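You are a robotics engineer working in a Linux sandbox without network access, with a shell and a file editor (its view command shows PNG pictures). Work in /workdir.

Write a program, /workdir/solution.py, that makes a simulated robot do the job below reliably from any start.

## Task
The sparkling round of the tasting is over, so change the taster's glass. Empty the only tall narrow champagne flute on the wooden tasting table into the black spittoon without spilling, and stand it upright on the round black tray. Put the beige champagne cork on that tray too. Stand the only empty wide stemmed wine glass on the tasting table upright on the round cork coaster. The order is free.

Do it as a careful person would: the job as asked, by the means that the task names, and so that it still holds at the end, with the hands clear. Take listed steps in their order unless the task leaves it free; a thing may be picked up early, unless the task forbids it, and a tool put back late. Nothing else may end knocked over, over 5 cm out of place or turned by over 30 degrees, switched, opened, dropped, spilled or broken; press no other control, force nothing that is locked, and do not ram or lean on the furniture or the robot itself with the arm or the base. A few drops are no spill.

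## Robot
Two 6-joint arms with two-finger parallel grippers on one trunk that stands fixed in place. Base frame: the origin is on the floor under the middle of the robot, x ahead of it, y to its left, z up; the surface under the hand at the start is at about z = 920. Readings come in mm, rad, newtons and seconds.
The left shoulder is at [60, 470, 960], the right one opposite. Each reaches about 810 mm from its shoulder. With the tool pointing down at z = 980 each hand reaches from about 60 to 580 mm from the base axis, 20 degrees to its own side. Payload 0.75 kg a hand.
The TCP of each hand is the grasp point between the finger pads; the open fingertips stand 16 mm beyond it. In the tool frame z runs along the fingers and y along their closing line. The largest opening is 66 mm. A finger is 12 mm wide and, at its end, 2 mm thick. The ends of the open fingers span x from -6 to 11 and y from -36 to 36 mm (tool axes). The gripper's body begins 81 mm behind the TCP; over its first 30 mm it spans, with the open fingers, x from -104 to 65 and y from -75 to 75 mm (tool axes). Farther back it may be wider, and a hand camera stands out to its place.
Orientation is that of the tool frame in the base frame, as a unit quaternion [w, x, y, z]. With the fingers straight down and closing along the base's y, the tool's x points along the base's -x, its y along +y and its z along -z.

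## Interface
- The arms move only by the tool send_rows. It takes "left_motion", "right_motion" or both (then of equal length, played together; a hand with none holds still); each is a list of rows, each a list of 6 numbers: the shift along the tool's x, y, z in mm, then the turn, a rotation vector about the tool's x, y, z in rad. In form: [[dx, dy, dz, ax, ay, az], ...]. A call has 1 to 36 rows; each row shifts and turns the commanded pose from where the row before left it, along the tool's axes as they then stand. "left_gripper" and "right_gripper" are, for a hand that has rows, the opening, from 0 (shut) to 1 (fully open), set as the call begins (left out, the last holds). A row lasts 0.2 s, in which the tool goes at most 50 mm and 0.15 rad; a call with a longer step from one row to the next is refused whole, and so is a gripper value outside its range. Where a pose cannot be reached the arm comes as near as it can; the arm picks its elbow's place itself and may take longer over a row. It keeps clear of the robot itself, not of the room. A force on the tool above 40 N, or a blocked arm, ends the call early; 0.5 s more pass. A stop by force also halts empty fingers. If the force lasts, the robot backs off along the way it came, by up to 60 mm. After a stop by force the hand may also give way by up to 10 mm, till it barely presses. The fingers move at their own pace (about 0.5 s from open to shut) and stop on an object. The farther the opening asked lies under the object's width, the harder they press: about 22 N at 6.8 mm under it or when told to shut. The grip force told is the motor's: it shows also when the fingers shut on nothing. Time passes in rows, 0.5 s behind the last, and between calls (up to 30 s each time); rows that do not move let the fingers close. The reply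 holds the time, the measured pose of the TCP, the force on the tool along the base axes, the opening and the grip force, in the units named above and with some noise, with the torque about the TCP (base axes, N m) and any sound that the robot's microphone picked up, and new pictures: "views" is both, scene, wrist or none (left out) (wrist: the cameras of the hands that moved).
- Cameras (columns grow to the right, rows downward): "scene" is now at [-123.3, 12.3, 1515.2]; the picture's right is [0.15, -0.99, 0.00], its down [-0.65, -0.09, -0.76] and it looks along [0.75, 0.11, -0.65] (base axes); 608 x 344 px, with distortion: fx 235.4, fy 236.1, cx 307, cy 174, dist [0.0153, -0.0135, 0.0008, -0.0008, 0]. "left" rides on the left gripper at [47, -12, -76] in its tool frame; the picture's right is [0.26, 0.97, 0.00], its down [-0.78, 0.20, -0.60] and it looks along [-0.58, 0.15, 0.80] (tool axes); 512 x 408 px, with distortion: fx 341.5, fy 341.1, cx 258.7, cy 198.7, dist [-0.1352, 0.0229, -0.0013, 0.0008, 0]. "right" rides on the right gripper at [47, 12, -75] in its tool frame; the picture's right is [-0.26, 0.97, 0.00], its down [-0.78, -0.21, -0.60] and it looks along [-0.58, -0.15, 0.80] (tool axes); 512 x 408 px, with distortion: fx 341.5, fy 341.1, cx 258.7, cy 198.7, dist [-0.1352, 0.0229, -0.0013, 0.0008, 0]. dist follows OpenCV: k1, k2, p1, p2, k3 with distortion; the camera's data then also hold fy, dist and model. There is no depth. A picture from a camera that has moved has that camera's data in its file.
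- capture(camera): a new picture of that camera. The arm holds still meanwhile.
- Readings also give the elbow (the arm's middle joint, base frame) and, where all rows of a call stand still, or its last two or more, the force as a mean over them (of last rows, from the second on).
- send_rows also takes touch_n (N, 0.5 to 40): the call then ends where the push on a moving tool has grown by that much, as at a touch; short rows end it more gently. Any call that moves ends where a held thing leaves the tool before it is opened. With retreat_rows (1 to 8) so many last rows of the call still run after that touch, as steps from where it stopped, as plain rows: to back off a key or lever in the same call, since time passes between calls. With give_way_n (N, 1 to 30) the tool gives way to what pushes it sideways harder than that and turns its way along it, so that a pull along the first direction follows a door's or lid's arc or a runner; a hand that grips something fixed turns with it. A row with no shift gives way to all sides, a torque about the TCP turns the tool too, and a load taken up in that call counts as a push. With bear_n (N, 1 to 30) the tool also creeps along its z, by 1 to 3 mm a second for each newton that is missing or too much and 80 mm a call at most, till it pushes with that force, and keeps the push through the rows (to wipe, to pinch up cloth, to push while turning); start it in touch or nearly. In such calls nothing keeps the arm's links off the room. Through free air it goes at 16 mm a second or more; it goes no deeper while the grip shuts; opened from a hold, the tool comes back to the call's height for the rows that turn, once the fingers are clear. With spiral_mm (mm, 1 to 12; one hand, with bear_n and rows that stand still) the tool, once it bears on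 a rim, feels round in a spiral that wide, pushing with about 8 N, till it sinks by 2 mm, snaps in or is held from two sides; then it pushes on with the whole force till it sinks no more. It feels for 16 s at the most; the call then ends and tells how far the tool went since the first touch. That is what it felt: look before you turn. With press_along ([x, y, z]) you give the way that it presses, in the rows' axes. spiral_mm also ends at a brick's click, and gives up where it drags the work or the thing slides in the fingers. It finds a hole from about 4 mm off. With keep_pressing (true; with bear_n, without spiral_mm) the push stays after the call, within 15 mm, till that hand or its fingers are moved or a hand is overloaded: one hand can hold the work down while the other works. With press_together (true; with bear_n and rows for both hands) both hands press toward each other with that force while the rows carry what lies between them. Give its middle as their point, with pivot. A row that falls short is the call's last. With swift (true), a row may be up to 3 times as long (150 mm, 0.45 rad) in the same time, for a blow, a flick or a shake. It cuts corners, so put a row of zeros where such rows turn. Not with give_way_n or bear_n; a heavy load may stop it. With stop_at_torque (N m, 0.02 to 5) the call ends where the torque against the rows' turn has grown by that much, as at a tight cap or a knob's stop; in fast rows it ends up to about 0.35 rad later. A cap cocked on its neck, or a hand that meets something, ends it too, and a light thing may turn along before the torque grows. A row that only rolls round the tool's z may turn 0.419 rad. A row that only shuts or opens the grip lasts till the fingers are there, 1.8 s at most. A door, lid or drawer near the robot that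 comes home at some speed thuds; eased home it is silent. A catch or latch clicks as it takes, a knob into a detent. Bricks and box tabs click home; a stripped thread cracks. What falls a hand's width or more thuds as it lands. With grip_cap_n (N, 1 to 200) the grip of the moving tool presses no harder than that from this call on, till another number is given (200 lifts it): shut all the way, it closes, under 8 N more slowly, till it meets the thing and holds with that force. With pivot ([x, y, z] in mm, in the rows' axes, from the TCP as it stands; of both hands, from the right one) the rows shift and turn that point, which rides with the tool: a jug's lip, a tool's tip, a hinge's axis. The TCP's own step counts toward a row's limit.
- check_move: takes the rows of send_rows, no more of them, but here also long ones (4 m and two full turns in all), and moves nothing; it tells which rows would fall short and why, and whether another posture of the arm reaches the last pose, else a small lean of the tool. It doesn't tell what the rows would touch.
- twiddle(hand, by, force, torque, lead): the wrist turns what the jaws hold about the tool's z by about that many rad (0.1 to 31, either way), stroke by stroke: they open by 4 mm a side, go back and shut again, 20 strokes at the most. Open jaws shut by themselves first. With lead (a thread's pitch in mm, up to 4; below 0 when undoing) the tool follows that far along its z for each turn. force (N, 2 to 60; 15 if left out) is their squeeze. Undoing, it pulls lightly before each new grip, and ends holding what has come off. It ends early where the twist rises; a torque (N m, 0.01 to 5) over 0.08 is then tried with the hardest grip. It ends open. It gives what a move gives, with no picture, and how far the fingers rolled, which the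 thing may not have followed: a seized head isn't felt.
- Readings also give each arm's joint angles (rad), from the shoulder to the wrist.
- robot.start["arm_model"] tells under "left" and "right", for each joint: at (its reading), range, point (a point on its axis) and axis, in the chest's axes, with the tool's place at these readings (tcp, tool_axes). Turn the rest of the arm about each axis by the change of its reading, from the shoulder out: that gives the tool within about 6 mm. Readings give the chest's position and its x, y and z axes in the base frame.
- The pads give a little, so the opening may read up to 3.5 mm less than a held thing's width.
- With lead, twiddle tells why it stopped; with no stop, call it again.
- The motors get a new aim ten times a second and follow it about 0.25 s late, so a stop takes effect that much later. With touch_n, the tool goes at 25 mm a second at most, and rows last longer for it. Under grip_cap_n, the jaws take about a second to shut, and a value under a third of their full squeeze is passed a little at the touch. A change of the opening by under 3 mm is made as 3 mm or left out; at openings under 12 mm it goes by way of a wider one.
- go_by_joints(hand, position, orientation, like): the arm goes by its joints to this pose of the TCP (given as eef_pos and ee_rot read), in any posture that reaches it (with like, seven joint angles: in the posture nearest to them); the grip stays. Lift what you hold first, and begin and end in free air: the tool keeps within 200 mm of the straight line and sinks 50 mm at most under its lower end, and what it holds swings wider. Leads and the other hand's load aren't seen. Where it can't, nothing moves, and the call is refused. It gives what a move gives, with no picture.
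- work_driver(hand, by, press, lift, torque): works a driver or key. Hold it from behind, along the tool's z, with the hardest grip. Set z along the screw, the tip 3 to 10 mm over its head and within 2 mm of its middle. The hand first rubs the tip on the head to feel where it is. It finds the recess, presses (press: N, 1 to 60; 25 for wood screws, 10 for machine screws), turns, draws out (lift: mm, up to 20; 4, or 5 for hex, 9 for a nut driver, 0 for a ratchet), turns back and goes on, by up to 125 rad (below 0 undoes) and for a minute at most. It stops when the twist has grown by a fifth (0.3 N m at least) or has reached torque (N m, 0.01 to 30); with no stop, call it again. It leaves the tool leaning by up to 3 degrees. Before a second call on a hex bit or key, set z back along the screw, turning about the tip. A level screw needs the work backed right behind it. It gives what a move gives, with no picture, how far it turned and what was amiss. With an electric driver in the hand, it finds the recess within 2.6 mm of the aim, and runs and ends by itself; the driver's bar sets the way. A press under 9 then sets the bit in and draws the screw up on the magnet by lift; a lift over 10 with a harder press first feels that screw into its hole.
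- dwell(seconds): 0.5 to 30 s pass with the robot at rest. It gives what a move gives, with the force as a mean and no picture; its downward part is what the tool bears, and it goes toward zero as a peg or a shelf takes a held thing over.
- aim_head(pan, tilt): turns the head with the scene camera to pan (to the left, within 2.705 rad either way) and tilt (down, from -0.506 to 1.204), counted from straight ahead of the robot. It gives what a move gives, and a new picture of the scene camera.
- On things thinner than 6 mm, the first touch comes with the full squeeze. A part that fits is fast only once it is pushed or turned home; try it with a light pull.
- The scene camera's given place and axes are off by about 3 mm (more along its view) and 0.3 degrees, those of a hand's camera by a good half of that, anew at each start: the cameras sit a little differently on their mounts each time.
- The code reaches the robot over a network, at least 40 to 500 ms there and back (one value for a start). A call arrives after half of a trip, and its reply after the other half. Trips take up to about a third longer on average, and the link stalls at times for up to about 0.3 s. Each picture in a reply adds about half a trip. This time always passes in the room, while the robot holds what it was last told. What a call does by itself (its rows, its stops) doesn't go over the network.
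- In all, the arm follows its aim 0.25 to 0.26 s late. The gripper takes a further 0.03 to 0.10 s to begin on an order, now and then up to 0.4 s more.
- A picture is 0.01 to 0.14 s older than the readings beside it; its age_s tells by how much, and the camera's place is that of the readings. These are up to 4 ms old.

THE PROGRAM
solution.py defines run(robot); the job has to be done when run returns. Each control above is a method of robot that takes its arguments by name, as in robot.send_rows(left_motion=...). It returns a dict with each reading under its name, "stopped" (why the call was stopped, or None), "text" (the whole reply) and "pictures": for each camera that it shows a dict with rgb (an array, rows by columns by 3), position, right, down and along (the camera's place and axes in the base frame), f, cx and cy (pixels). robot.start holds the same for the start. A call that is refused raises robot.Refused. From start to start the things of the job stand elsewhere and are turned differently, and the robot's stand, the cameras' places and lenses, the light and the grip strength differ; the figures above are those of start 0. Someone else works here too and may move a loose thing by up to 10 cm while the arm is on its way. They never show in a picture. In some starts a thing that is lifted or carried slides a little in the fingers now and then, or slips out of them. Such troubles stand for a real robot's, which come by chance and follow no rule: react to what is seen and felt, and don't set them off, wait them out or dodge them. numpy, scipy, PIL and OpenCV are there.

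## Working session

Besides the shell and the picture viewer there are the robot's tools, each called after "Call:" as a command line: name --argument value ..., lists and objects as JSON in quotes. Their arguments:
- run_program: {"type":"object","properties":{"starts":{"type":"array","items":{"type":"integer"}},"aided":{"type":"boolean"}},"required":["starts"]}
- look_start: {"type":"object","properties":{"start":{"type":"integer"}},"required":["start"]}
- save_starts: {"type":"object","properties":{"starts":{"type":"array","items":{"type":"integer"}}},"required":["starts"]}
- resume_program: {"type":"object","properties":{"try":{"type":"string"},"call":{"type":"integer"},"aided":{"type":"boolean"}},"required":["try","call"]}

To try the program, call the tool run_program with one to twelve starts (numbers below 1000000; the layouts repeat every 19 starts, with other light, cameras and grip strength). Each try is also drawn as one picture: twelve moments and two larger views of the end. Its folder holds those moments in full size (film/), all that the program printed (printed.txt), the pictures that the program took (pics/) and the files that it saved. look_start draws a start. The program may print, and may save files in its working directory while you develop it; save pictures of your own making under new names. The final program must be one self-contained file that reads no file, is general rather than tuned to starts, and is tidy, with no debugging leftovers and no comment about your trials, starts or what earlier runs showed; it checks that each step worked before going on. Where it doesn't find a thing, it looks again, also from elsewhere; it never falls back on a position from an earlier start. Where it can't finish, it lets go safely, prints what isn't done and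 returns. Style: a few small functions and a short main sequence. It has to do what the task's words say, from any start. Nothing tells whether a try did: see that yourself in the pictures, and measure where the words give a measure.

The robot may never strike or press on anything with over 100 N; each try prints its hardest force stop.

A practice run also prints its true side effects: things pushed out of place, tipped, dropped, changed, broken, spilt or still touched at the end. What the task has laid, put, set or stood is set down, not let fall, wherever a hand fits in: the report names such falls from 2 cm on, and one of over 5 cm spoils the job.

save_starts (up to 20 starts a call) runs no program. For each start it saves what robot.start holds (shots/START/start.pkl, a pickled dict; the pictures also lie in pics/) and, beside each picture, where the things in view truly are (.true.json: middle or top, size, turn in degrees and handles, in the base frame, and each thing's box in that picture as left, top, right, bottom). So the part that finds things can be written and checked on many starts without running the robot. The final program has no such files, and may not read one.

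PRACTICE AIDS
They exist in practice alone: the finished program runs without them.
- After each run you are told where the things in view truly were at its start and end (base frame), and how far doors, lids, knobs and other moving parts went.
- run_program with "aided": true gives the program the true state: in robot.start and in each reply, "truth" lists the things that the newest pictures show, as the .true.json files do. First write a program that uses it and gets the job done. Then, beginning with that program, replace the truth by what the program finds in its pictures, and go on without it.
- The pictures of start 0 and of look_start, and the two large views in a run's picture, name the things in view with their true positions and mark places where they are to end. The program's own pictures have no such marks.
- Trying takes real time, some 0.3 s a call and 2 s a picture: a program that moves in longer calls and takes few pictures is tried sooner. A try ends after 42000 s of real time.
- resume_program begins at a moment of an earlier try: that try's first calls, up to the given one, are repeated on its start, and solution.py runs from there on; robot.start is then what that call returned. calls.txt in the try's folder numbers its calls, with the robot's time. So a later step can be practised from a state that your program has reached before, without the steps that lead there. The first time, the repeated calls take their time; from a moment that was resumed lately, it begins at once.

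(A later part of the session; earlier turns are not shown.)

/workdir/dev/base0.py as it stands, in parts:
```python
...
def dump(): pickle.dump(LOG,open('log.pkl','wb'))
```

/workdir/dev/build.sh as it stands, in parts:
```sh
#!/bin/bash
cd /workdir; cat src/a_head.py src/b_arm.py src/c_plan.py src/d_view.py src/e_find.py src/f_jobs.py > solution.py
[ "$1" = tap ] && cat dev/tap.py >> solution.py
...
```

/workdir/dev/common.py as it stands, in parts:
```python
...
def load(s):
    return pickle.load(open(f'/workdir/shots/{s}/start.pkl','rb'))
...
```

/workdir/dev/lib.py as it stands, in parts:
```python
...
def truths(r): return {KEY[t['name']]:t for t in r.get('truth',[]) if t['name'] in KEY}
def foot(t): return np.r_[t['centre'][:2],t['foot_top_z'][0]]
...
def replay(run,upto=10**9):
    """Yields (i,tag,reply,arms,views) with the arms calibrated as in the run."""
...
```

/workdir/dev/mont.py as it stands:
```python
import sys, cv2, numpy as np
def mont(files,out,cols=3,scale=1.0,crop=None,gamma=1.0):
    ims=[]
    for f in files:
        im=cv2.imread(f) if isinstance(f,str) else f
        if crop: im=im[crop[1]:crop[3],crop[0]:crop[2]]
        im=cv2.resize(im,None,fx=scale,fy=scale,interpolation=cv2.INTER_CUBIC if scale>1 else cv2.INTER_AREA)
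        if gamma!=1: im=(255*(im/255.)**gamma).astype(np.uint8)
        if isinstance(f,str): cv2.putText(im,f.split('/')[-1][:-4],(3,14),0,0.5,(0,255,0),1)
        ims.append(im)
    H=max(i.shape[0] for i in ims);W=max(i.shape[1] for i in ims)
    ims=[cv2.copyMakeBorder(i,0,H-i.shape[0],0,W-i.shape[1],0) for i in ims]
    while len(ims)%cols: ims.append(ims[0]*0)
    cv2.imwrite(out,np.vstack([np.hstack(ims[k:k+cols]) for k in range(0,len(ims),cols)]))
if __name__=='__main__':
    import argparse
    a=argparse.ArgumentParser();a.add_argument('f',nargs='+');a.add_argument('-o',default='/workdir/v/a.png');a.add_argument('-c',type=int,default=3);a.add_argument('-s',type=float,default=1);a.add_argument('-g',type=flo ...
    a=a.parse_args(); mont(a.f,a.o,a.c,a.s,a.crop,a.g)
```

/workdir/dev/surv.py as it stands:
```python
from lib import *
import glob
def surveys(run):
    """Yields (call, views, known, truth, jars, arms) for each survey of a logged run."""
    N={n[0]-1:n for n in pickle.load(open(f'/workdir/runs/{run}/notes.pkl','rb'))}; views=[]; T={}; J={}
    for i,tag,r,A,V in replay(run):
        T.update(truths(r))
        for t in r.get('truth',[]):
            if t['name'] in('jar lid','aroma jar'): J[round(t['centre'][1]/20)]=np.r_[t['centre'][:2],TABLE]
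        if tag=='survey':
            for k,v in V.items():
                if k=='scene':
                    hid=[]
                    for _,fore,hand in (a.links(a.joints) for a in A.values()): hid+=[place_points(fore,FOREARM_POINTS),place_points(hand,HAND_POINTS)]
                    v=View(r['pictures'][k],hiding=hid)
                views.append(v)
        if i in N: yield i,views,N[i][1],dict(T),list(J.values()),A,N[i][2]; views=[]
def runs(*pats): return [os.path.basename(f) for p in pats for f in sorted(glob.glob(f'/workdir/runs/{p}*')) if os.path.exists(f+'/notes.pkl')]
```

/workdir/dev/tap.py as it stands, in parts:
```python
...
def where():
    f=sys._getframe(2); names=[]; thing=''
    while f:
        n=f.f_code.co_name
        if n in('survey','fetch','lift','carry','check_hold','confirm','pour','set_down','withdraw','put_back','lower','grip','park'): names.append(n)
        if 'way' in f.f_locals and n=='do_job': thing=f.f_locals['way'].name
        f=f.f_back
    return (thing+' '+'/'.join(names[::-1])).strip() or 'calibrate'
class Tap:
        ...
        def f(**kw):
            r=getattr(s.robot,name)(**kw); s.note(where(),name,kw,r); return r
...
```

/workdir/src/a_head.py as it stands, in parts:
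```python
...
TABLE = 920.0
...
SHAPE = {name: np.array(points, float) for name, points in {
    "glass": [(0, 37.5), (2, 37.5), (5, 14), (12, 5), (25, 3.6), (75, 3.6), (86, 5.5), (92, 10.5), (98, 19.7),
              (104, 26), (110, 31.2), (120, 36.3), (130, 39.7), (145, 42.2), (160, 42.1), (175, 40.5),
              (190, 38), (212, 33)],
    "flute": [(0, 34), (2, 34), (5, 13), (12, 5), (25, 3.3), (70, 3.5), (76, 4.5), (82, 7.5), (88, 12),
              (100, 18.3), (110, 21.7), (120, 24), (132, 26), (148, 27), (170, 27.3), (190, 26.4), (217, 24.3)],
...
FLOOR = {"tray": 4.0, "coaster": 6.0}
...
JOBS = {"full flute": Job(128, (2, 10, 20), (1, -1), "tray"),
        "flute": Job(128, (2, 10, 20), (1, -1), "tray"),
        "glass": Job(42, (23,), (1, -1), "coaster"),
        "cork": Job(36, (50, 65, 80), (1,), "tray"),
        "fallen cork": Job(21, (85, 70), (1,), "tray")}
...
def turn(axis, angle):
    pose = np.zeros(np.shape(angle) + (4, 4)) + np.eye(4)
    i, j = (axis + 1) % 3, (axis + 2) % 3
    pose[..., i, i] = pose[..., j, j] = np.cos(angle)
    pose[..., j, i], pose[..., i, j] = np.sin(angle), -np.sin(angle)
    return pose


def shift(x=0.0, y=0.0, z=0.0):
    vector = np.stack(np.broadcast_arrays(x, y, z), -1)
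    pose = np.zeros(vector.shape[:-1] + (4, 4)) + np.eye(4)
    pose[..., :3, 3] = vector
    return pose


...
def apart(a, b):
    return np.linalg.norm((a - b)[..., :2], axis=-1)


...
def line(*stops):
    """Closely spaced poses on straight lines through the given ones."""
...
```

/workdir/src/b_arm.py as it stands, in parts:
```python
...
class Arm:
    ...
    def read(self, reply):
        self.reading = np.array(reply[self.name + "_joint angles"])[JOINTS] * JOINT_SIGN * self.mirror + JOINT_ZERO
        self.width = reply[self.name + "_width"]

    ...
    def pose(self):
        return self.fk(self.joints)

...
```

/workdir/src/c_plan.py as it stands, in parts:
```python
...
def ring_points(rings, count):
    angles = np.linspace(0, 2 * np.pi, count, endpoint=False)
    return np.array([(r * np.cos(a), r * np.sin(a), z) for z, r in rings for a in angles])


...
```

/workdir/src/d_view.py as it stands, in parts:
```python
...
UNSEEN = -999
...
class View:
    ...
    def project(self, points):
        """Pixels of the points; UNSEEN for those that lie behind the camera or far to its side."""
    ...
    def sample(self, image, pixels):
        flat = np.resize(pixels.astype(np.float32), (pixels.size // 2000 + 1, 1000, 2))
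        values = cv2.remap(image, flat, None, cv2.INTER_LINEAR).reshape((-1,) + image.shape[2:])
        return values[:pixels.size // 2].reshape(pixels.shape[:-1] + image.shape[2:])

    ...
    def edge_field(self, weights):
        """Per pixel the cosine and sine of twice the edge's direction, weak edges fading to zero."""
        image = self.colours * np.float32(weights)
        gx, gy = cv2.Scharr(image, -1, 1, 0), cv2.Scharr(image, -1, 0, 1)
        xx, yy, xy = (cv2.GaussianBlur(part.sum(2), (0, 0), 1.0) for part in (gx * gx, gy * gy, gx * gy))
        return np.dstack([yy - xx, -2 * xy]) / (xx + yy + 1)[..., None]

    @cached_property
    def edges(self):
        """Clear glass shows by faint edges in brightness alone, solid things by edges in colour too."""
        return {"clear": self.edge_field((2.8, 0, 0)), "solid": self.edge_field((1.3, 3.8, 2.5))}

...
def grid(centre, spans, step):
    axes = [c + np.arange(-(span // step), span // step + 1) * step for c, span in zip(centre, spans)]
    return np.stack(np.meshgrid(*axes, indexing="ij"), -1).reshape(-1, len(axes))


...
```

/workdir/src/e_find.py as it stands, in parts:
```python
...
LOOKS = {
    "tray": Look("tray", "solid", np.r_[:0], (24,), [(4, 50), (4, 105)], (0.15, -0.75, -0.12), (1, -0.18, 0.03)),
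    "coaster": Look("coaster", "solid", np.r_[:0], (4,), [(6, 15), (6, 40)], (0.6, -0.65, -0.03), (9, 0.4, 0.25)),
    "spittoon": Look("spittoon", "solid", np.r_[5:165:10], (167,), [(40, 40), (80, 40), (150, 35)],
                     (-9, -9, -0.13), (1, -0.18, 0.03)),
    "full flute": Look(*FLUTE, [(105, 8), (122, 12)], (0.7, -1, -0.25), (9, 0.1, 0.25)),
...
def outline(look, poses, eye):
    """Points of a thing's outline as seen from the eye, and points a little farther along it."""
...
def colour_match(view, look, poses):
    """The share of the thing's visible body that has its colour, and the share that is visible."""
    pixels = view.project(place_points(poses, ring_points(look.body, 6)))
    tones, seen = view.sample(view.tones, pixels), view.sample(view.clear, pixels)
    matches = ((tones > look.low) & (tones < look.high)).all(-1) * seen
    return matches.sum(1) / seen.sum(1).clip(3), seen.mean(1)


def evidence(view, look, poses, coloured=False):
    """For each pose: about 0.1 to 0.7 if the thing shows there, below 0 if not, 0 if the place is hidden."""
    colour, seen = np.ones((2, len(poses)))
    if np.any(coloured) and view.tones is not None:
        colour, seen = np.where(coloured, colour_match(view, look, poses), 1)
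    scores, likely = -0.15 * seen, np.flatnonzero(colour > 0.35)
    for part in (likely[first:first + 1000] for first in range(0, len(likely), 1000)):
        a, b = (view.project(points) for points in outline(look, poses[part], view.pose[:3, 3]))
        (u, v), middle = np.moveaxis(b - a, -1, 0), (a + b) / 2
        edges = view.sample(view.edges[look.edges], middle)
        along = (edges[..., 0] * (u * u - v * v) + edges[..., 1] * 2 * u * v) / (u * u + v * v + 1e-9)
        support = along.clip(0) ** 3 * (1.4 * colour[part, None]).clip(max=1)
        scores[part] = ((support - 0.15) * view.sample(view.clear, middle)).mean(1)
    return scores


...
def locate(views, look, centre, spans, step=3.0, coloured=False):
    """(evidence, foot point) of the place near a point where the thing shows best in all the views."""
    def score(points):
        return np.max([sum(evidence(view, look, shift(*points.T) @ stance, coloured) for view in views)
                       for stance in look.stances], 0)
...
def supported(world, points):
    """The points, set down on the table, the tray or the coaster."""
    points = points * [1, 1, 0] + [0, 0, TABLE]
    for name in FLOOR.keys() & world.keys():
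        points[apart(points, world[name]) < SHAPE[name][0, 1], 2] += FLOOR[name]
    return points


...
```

View /workdir/v/a.png

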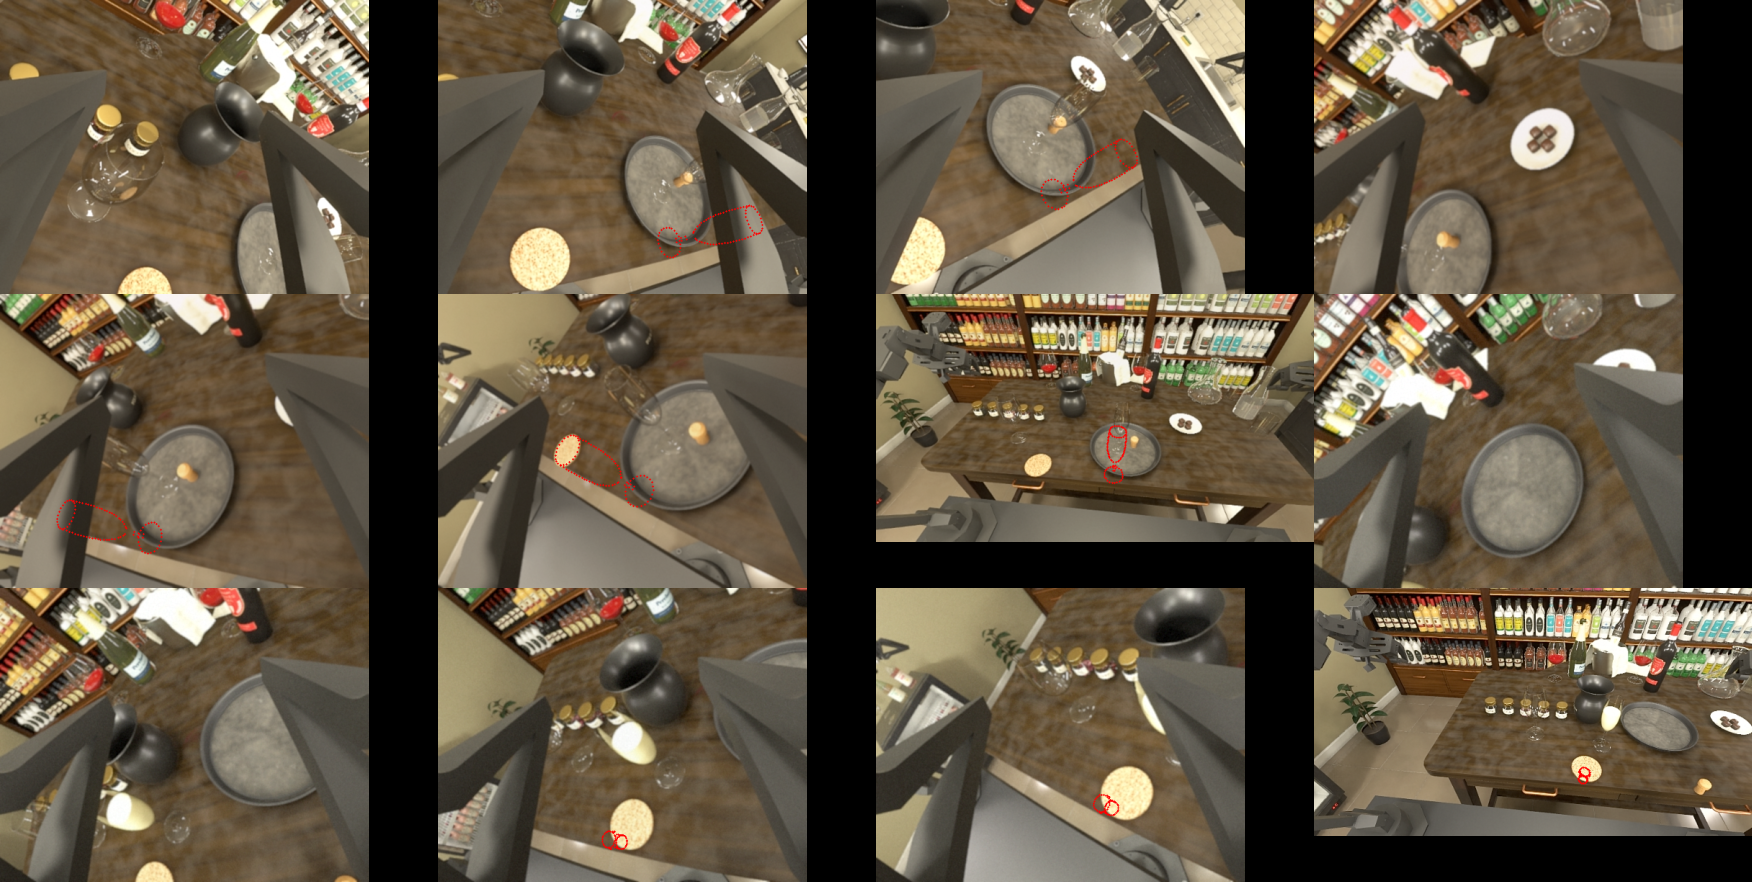

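```bash
cd /workdir; cat > dev/score.py <<'E'
from surv import *
def explain(v,name,p):
    rings={'tray':[(24,143),(4,133)],'coaster':[(4,50)]}[name]
    for ring in rings:
        px=v.project(ring_points([ring],60)+p)
        for a,b in zip(px,np.roll(px,1,0)):
            if UNSEEN not in(a[0],b[0]): cv2.line(v.clear,tuple(a.astype(int).tolist()),tuple(b.astype(int).tolist()),0,7 if v.arm is None else 11)
out=[]
for run in sys.argv[2:]:
  for n,(i,views,known,T,J,A,W) in enumerate(surveys(run)):
    if n>3 or (run=='018_start9' and n) or (run=='018_start2' and n>2): break
    base={k:foot(T[k]) for k in FLOOR}
    for v in views: v.tones
    for name in('tray','coaster','spittoon','X','full flute','flute','glass','cork'):
        if name=='X':
            for v in views:
                for k in FLOOR: explain(v,k,W[k])
            continue
        t=foot(T[name.split()[-1]]); full=apart(foot(T['flute']),base['tray'])>120
        if name=='flute' and full or (n and name in('tray','spittoon')): continue
        pl=supported(base if name in JOBS else {},grid((480,20,0),(250,580,0),4)); col=(pl[:,2]==TABLE)|(name not in('flute','glass'))
        maps=np.array([evidence(v,LOOKS[name],shift(*pl.T),col).reshape(125,-1) for v in views],np.float32)
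        seen=np.array([v.sample(v.clear,v.project(pl+[0,0,SHAPE[name][-1,0]/2])) for v in views])
        out.append(dict(run=run,n=n,name=name,true=t if name!='full flute' or full else None,maps=maps.astype(np.float16),seen=seen,cam=[v.arm and v.arm.name for v in views],T={k:foot(x) for k,x in T.items()}))
pickle.dump(out,open(sys.argv[1],'wb'))
E
export OMP_NUM_THREADS=1; time (python3 dev/score.py /tmp/s1.pkl 017_start0 017_start102 017_start108 018_start1 018_start2 018_start9 & python3 dev/score.py /tmp/s2.pkl 018_start3 018_start4 018_start10 018_start15 018_start17; wait)
cat > dev/score2.py <<'E'
from lib import *
import glob
D=[d for f in glob.glob('/tmp/s[12].pkl') for d in pickle.load(open(f,'rb'))]
pl=grid((480,20,0),(250,580,0),4); K=np.ones((5,5))
def dil(m,k=5): return cv2.dilate(m.astype(np.float32),np.ones((k,k)))
def each(d): return sum(dil(m) for m in d['maps'])
def cam(d,k=1,kk=5): return sum(dil(sum(dil(m,k) for m,c in zip(d['maps'],d['cam']) if c==h),kk) for h in('left','right',None))
for name in('tray','coaster','spittoon','full flute','flute','glass','cork'):
  for lab,f in(('each',each),('cam',cam),('cam2',lambda d:cam(d,2,4))):
    R=[]
    for d in D:
        if d['name']!=name: continue
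        s=f(d).ravel(); n=d['seen'].sum(0)
        for o,p in d['T'].items():
            if o!=name.split()[-1] and not(name in JOBS and o in FLOOR) and name not in FLOOR and (o not in JOBS or name in('glass','cork')) and (o,name)!=('cork','glass'): s[apart(pl,p)<SHAPE[name][0,1]+SHAPE[o][0,1]-15]=0
        if d['true'] is None: R.append((9,s.max(),d['run'][9:],d['n'],0)); continue
        r=apart(pl,d['true']); R.append((s[r<14].max(),s[r>40].max(),d['run'][9:],d['n'],n[r.argmin()],pl[r>40][s[r>40].argmax()][:2].astype(int).tolist()))
    print(name,lab,'true med %.2f'%np.median([r[0] for r in R if r[0]<9]),'low',[f'{r[0]:.2f}/{r[1]:.2f} {r[2]}.{r[3]} v{r[4]}' for r in sorted(R)[:3]],'false',[f'{r[1]:.2f} {r[2]}.{r[3]}{r[5:]}' for r in sorted(R,key=lambda r:-r[1])[:2]])
E
python3 dev/score2.py
```

```text
tray each true med 3.67 low ['1.25/0.24 9.0 v4', '1.78/0.22 3.0 v5', '2.68/0.54 108.0 v5'] false ['1.44 10.0([440, -108],)', '1.23 2.0([364, -48],)']
tray cam true med 3.59 low ['1.25/0.24 9.0 v4', '1.78/0.22 3.0 v5', '2.64/0.50 108.0 v5'] false ['1.34 10.0([500, -116],)', '1.19 2.0([364, -48],)']
tray cam2 true med 3.65 low ['1.25/0.25 9.0 v4', '1.78/0.15 3.0 v5', '2.66/0.59 108.0 v5'] false ['1.36 10.0([504, -112],)', '1.15 2.0([432, -28],)']
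coaster each true med 2.46 low ['1.49/0.41 4.3 v3', '1.53/0.42 4.1 v3', '1.53/0.36 4.0 v3'] false ['0.75 10.0([572, -348],)', '0.54 17.1([528, -300],)']
coaster cam true med 2.38 low ['1.34/0.33 4.0 v3', '1.35/0.38 4.1 v3', '1.41/0.41 4.3 v3'] false ['0.58 10.0([572, -364],)', '0.49 17.1([532, -308],)']
coaster cam2 true med 2.43 low ['1.49/0.41 4.3 v3', '1.53/0.42 4.1 v3', '1.53/0.36 4.0 v3'] false ['0.65 10.0([576, -356],)', '0.53 17.1([532, -300],)']
spittoon each true med 1.76 low ['1.47/0.00 3.0 v5', '1.48/0.16 4.0 v6', '1.53/0.17 9.0 v6'] false ['0.23 15.0([624, 124],)', '0.18 1.0([640, 236],)']
spittoon cam true med 1.66 low ['1.31/0.00 3.0 v5', '1.45/0.12 4.0 v6', '1.52/0.17 9.0 v6'] false ['0.19 15.0([624, 124],)', '0.17 9.0([236, 548],)']
spittoon cam2 true med 1.74 low ['1.36/0.10 3.0 v5', '1.48/0.03 4.0 v6', '1.53/0.17 9.0 v6'] false ['0.45 10.0([668, 264],)', '0.35 2.0([660, 236],)']
full flute each true med 1.10 low ['0.92/0.13 9.0 v3', '0.92/0.00 17.0 v3', '0.99/0.01 4.0 v4'] false ['0.14 15.0([256, 412],)', '0.13 9.0([316, 556],)']
full flute cam true med 1.05 low ['0.91/0.13 9.0 v3', '0.92/0.00 17.0 v3', '0.96/0.00 102.0 v4'] false ['0.13 9.0([316, 556],)', '0.11 0.2()']
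full flute cam2 true med 1.09 low ['0.92/0.13 9.0 v3', '0.92/0.00 17.0 v3', '0.99/0.01 4.0 v4'] false ['0.13 9.0([320, 560],)', '0.11 0.2()']
flute each true med 0.28 low ['0.16/0.18 17.3 v0', '0.17/0.25 4.2 v0', '0.17/0.25 2.2 v1'] false ['0.38 1.2([340, 236],)', '0.36 1.3([340, 220],)']
flute cam true med 0.20 low ['0.09/0.21 4.3 v0', '0.10/0.24 2.2 v1', '0.10/0.13 17.2 v0'] false ['0.36 1.2([340, 224],)', '0.35 1.3([340, 220],)']
flute cam2 true med 0.25 low ['0.14/0.14 17.2 v0', '0.14/0.21 4.3 v0', '0.14/0.25 2.2 v1'] false ['0.37 1.2([344, 228],)', '0.35 1.3([344, 224],)']
glass each true med 0.51 low ['0.30/0.20 4.3 v2', '0.31/0.19 4.2 v2', '0.31/0.24 15.1 v4'] false ['0.37 10.0([676, -516],)', '0.28 15.3([704, -508],)']
glass cam true med 0.48 low ['0.29/0.24 15.1 v4', '0.30/0.20 4.3 v2', '0.31/0.19 4.2 v2'] false ['0.34 10.0([680, -520],)', '0.28 15.3([704, -508],)']
glass cam2 true med 0.50 low ['0.30/0.20 4.3 v2', '0.31/0.19 4.2 v2', '0.31/0.24 15.1 v4'] false ['0.36 10.0([684, -516],)', '0.28 15.3([708, -504],)']
cork each true med 1.26 low ['0.38/0.04 9.0 v1', '0.92/0.13 17.0 v5', '0.97/0.16 17.1 v5'] false ['0.31 10.0([432, 56],)', '0.16 17.1([496, -284],)']
cork cam true med 1.16 low ['0.38/0.04 9.0 v1', '0.85/0.05 17.0 v5', '0.92/0.07 17.1 v5'] false ['0.15 10.0([540, -316],)', '0.11 108.0([332, -196],)']
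cork cam2 true med 1.26 low ['0.38/0.04 9.0 v1', '0.88/0.08 17.0 v5', '0.95/0.13 17.1 v5'] false ['0.25 10.0([440, 60],)', '0.13 17.1([500, -284],)']
real	2m42.654s
user	4m54.998s
sys	0m9.900s
```

```bash
cd /workdir; cat > dev/score3.py <<'E'
from surv import *
exec(open('dev/score.py').read().split('out=[]')[0])
def ev(view,look,poses,coloured,fields):
    colour,seen=np.where(coloured,colour_match(view,look,poses),1) if np.any(coloured) and view.tones is not None else np.ones((2,len(poses)))
    S=np.tile(-.1*seen,(len(fields),1)); likely=np.flatnonzero(colour>.35)
    for part in (likely[f:f+1000] for f in range(0,len(likely),1000)):
        a,b=(view.project(p) for p in outline(look,poses[part],view.pose[:3,3])); (u,v),m=np.moveaxis(b-a,-1,0),(a+b)/2
        c,s=(u*u-v*v)/(u*u+v*v+1e-9),2*u*v/(u*u+v*v+1e-9); clear=view.sample(view.clear,m)
        for k,F in enumerate(fields):
            e=view.sample(F,m); sup=(e[...,0]*c+e[...,1]*s).clip(0)**3*(1.4*colour[part,None]).clip(max=1)
            S[k,part]=((sup-e[...,2])*clear).mean(1)
    return S
VAR=[(2.8,.15,0,4),(2.8,.04,.35,4),(4.5,.05,.35,4),(4.5,.03,.5,4),(7,.04,.45,4),(7,.1,.3,4)]
def fields(v):
    out=[]
    for g,a,b,sg in VAR:
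        e=v.edge_field((g,0,0)); out.append(np.dstack([e,a+b*cv2.GaussianBlur(np.linalg.norm(e,axis=2)**3,(0,0),sg)]))
    return out
R=[]
for run in sys.argv[2:]:
  for n,(i,views,known,T,J,A,W) in enumerate(surveys(run)):
    base={k:foot(T[k]) for k in FLOOR}; full=apart(foot(T['flute']),base['tray'])>120
    if n not in(0,2,3) or (run=='018_start9' and n): continue
    for v in views:
        v.tones
        for k in FLOOR: explain(v,k,W[k])
    F=[fields(v) for v in views]
    for name in('flute','glass'):
        if name=='flute' and (full or n==3): continue
        if name=='glass' and n==2: continue
        t=foot(T[name]); pl=supported(base,grid((440,40,0),(200,480,0),4)); col=pl[:,2]==TABLE
        M=np.array([ev(v,LOOKS[name],shift(*pl.T),col,f) for v,f in zip(views,F)],np.float32); r=apart(pl,t)
        ok=(r>40)&(apart(pl,foot(T['glass' if name=='flute' else 'flute']))>56)&(apart(pl,foot(T['spittoon']))>75)
        row=[]
        for k in range(len(VAR)):
            s=sum(cv2.dilate(m[k].reshape(101,-1),np.ones((4,4))) for m in M).ravel(); row.append((s[r<14].max(),s[ok].max(),np.percentile(s[ok],90)))
        R.append((name,run,n,row))
  for i,tag,r,A,V in replay(run):
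    name=tag.split()[-2] if tag.endswith('fetch') else ''
    if name in('flute','glass') and V and name in truths(r):
        v=list(V.values())[0]; t=foot(truths(r)[name]); 
        if apart(v.arm.pose[:3,3],t)>100: continue
        _,p=locate([v],LOOKS[name],t,(20,20,6),2); pl=grid(p,(60,60,0),2); rr=apart(pl,p)
        S=ev(v,LOOKS[name],shift(*pl.T),False,fields(v)); R.append(('close '+name,run,i,[(s[rr<5].max(),s[rr>20].max(),0) for s in S]))
pickle.dump(R,open(sys.argv[1],'wb'))
E
export OMP_NUM_THREADS=1; time (python3 dev/score3.py /tmp/r1.pkl 017_start0 017_start102 017_start108 018_start1 018_start2 018_start9 & python3 dev/score3.py /tmp/r2.pkl 018_start3 018_start4 018_start10 018_start15 018_start17; wait)
python3 - <<'E'
import pickle,numpy as np
np.set_printoptions(precision=2,suppress=True,linewidth=200)
R=pickle.load(open('/tmp/r1.pkl','rb'))+pickle.load(open('/tmp/r2.pkl','rb'))
for name in('flute','glass','close flute','close glass'):
    A=np.array([r[3] for r in R if r[0]==name]); print(name,len(A))
    for k in range(A.shape[1]): print('  ',k,'true',np.sort(A[:,k,0])[:3],'%.2f'%np.median(A[:,k,0]),'false',np.sort(A[:,k,1])[-3:],'%.2f'%np.median(A[:,k,1]),'p90 %.2f'%np.median(A[:,k,2]),'ratio',np.sort(A[:,k,0]/A[:,k,1].clip(.01))[:3])
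E
```

```text
flute 8
   0 true [0.16 0.16 0.16] 0.24 false [0.16 0.25 0.27] 0.15 p90 -0.08 ratio [0.64 0.88 0.99]
   1 true [0.13 0.14 0.18] 0.23 false [0.14 0.15 0.16] 0.12 p90 -0.11 ratio [1.12 1.48 1.48]
   2 true [0.09 0.09 0.14] 0.20 false [0.11 0.12 0.14] 0.08 p90 -0.14 ratio [1.25 1.54 1.61]
   3 true [-0.06 -0.06  0.01] 0.04 false [-0.    0.02  0.05] -0.02 p90 -0.22 ratio [-6.12 -6.07  0.73]
   4 true [-0.04 -0.04  0.03] 0.07 false [-0.    0.01  0.04] -0.01 p90 -0.21 ratio [-3.92 -3.76  2.48]
   5 true [-0.06 -0.03 -0.  ] 0.07 false [0.02 0.03 0.04] 0.01 p90 -0.20 ratio [-6.14 -3.35 -0.2 ]
glass 20
   0 true [0.3  0.3  0.38] 0.50 false [0.21 0.23 0.25] 0.14 p90 -0.08 ratio [1.47 1.58 1.7 ]
   1 true [0.18 0.2  0.25] 0.33 false [0.06 0.07 0.13] 0.03 p90 -0.12 ratio [2.14 5.13 6.02]
   2 true [0.15 0.17 0.23] 0.30 false [0.03 0.04 0.1 ] 0.01 p90 -0.15 ratio [2.17 7.9  9.78]
   3 true [-0.03 -0.01  0.02] 0.10 false [0.   0.   0.06] -0.02 p90 -0.22 ratio [-3.35 -1.21  0.35]
   4 true [0.02 0.04 0.06] 0.15 false [0.   0.   0.05] -0.01 p90 -0.22 ratio [1.19 2.16 3.77]
   5 true [0.04 0.08 0.1 ] 0.20 false [0.01 0.02 0.05] -0.01 p90 -0.21 ratio [1.47 4.35 8.54]
close flute 20
   0 true [0.18 0.18 0.19] 0.21 false [0.15 0.16 0.16] 0.09 p90 0.00 ratio [1.54 1.67 1.71]
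   1 true [0.15 0.16 0.17] 0.19 false [0.11 0.12 0.12] 0.07 p90 0.00 ratio [1.78 1.93 1.97]
   2 true [0.14 0.17 0.17] 0.20 false [0.1  0.12 0.13] 0.07 p90 0.00 ratio [1.68 1.96 1.99]
   3 true [0.1  0.14 0.14] 0.16 false [0.06 0.08 0.09] 0.05 p90 0.00 ratio [2.05 2.21 2.34]
   4 true [0.11 0.15 0.15] 0.17 false [0.08 0.09 0.11] 0.05 p90 0.00 ratio [1.72 1.98 2.29]
   5 true [0.13 0.16 0.16] 0.19 false [0.09 0.11 0.13] 0.07 p90 0.00 ratio [1.55 1.87 1.97]
close glass 18
   0 true [0.1  0.13 0.13] 0.16 false [0.13 0.13 0.17] 0.08 p90 0.00 ratio [1.16 1.26 1.34]
   1 true [0.09 0.1  0.1 ] 0.13 false [0.08 0.08 0.14] 0.05 p90 0.00 ratio [1.46 1.74 1.87]
   2 true [0.09 0.09 0.11] 0.14 false [0.07 0.07 0.14] 0.05 p90 0.00 ratio [1.48 1.79 2.  ]
   3 true [0.05 0.07 0.07] 0.10 false [0.02 0.04 0.1 ] 0.02 p90 0.00 ratio [1.62 2.64 3.5 ]
   4 true [0.06 0.08 0.08] 0.12 false [0.04 0.05 0.12] 0.02 p90 0.00 ratio [1.52 1.7  3.14]
   5 true [0.07 0.09 0.1 ] 0.13 false [0.06 0.06 0.13] 0.03 p90 0.00 ratio [1.53 1.73 2.38]
real	1m53.221s
user	3m20.026s
sys	0m2.270s
```

```bash
cd /workdir; python3 - <<'E'
def sub(f,a,b,n=1):
    s=open(f).read(); assert a in s,(f,a); open(f,'w').write(s.replace(a,b) if n==0 else s.replace(a,b,n))
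def between(f,a,b,new):
    s=open(f).read(); i=s.index(a); j=s.index(b,i) if b else len(s); open(f,'w').write(s[:i]+new+s[j:])
f='src/d_view.py'
between(f,'        """Per pixel the cosine and sine','        image =','''        """Per pixel the cosine and sine of twice the edge's direction, weak edges fading to zero,
        and how well a line that isn't there would match the edges round it by chance."""
''')
sub(f,'''        return np.dstack([yy - xx, -2 * xy]) / (xx + yy + 1)[..., None]
''','''        field = np.dstack([yy - xx, -2 * xy]) / (xx + yy + 1)[..., None]
        return np.dstack([field, 0.04 + 0.33 * cv2.GaussianBlur(np.linalg.norm(field, axis=2) ** 3, (0, 0), 4)])
''')
sub(f,'(2.8, 0, 0)','(3.2, 0, 0)')
f='src/e_find.py'
sub(f,'-0.15 * seen','-0.1 * seen'); sub(f,'(support - 0.15)','(support - edges[..., 2])')
E
cat > dev/own.py <<'E'
from surv import *
np.set_printoptions(precision=0,suppress=True,linewidth=200)
for run in sys.argv[1:]:
    S=[(i,views,T,W,A) for i,views,known,T,J,A,W in surveys(run)]; vs=[]
    for i,tag,r,A,V in replay(run):
        if tag.endswith('fetch') and V and 'fallen' not in tag:
            vs+=V.values(); name=tag[:-6]
            if len(vs)==2:
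                _,views,T,W,_=[s for s in S if s[0]<i][-1]; t=foot(T[name.split()[-1]]); a=vs[0].arm
                own=[v for v in views if v.arm and v.arm.name==a.name]; sc,p=locate(vs,LOOKS[name],t,(24,24,6),2); s2,q=locate(own,LOOKS[name],W[name],(18,18,0)); tg=JOBS[name].target
                s3,g=locate(own,LOOKS[tg],W[tg],(18,18,0)); R=a.pose[:3,2]; R=turn(Z,np.arctan2(R[1],R[0]))[:3,:3]
                print(run[9:],name,a.name[0],f'close {sc:.2f}',p-t,'fwd',(p-t)@R,'pool',(W[name]-t)[:2],f'own {s2:.2f}',(q-t)[:2],'| target pool',(W[tg]-foot(T[tg]))[:2],f'own {s3:.2f}',(g-foot(T[tg]))[:2]); vs=[]
        elif 'survey' in tag: vs=[]
E
export OMP_NUM_THREADS=1; (python3 dev/own.py 017_start0 017_start102 017_start108 018_start1 > /tmp/a.txt & python3 dev/own.py 018_start3 018_start4 018_start15 018_start17 > /tmp/b.txt; wait); cat /tmp/a.txt /tmp/b.txt | sort -k2,2 -s
```

```text
0 cork r close 0.54 [ 1. -3.  3.] fwd [-2. -3.  3.] pool [ 2. -0.] own 0.35 [-1. -3.] | target pool [ 1. -1.] own 1.84 [-1. -2.]
102 cork r close 0.45 [ 9.  7. -5.] fwd [ 9. -8. -5.] pool [4. 1.] own 0.37 [5. 0.] | target pool [4. 1.] own 1.72 [7. 1.]
108 cork r close 0.57 [11. -6.  1.] fwd [12. -6.  1.] pool [ 5. -3.] own 0.56 [ 5. -4.] | target pool [ 4. -1.] own 1.65 [ 5. -3.]
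1 cork r close 0.44 [-2. -0. -3.] fwd [ 0.  3. -3.] pool [0. 1.] own 0.46 [-4. -3.] | target pool [-1. -1.] own 1.80 [-3. -1.]
3 cork r close 0.52 [ 5.  2. -1.] fwd [ 4. -4. -1.] pool [2. 2.] own 0.70 [2. 2.] | target pool [2. 2.] own 1.68 [1. 2.]
4 cork r close 0.41 [-8.  1.  0.] fwd [-4.  7.  0.] pool [4. 1.] own 0.42 [-6. -8.] | target pool [ 0. -0.] own 1.55 [-8. -9.]
15 cork r close 0.52 [ 3. -2.  4.] fwd [ 1. -3.  4.] pool [6. 2.] own 0.57 [ -3. -10.] | target pool [-4. -7.] own 1.78 [ -6. -10.]
17 cork l close 0.57 [-4. -4. -0.] fwd [-2. -5. -0.] pool [-6.  0.] own 0.62 [-7.  1.] | target pool [-3.  1.] own 1.32 [-9.  1.]
0 full flute l close 0.42 [-2.  5.  3.] fwd [-2.  5.  3.] pool [2. 1.] own 0.64 [3. 0.] | target pool [ 3. -1.] own 0.95 [ 7. -2.]
102 full flute l close 0.40 [ 6. -3.  6.] fwd [ 7. -1.  6.] pool [ 2. -1.] own 0.61 [1. 0.] | target pool [4. 1.] own 0.89 [-0.  3.]
108 full flute r close 0.47 [12. -8.  2.] fwd [ -8. -13.   2.] pool [ 4. -1.] own 0.47 [ 7. -2.] | target pool [ 3. -0.] own 1.68 [ 4. -2.]
1 full flute l close 0.40 [2. 2. 0.] fwd [1. 2. 0.] pool [2. 1.] own 0.67 [ 4. -1.] | target pool [-1. -1.] own 0.97 [ 4. -4.]
3 full flute r close 0.45 [ 7. -3. -0.] fwd [-2. -7. -0.] pool [1. 2.] own 0.30 [2. 4.] | target pool [2. 3.] own 1.68 [1. 2.]
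4 full flute l close 0.36 [ 2. -2. -3.] fwd [ 2. -3. -3.] pool [3. 1.] own 0.66 [3. 1.] | target pool [-5. -6.] own 1.26 [3. 2.]
15 full flute l close 0.38 [ 4. -5.  1.] fwd [ 5. -5.  1.] pool [5. 2.] own 0.71 [6. 0.] | target pool [-4. -8.] own 1.20 [7. 2.]
17 full flute l close 0.39 [-10.  -4.   1.] fwd [-9. -6.  1.] pool [-6. -1.] own 0.63 [-7. -0.] | target pool [-4.  1.] own 1.20 [-9.  2.]
0 glass l close 0.24 [-4. -1. -6.] fwd [-4.  0. -6.] pool [2. 3.] own 0.37 [1. 4.] | target pool [3. 4.] own 1.05 [3. 4.]
102 glass l close 0.24 [ 4. -3.  3.] fwd [ 3. -4.  3.] pool [ 3. -2.] own 0.44 [ 3. -2.] | target pool [ 4. -1.] own 1.12 [ 4. -2.]
108 glass l close 0.20 [-3. -4. -5.] fwd [-4. -3. -5.] pool [1. 3.] own 0.41 [0. 4.] | target pool [2. 1.] own 1.45 [-0.  4.]
1 glass l close 0.31 [6. 4. 3.] fwd [-1.  6.  3.] pool [2. 0.] own 0.42 [3. 0.] | target pool [2. 0.] own 1.17 [ 3. -0.]
3 glass l close 0.39 [-1.  3.  1.] fwd [-3. -0.  1.] pool [0. 1.] own 0.44 [-0.  1.] | target pool [0. 2.] own 1.25 [-0.  1.]
4 glass l close 0.26 [ 0. -2. -4.] fwd [-0. -2. -4.] pool [1. 0.] own 0.49 [2. 0.] | target pool [ 4. -1.] own 0.75 [ 4. -4.]
4 glass l close 0.38 [ 4. -3.  2.] fwd [-1. -5.  2.] pool [-1.  5.] own 0.16 [ 2. -1.] | target pool [ 3. -1.] own 0.66 [ 8. -1.]
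15 glass l close 0.20 [ 5. -4.  2.] fwd [ 2. -6.  2.] pool [2. 2.] own 0.24 [2. 2.] | target pool [ 6. -1.] own 1.16 [ 7. -1.]
17 glass l close 0.25 [-9. -5.  2.] fwd [-10.  -1.   2.] pool [-7. -0.] own 0.38 [-7.  1.] | target pool [-2. -2.] own 0.88 [-8. -1.]
```

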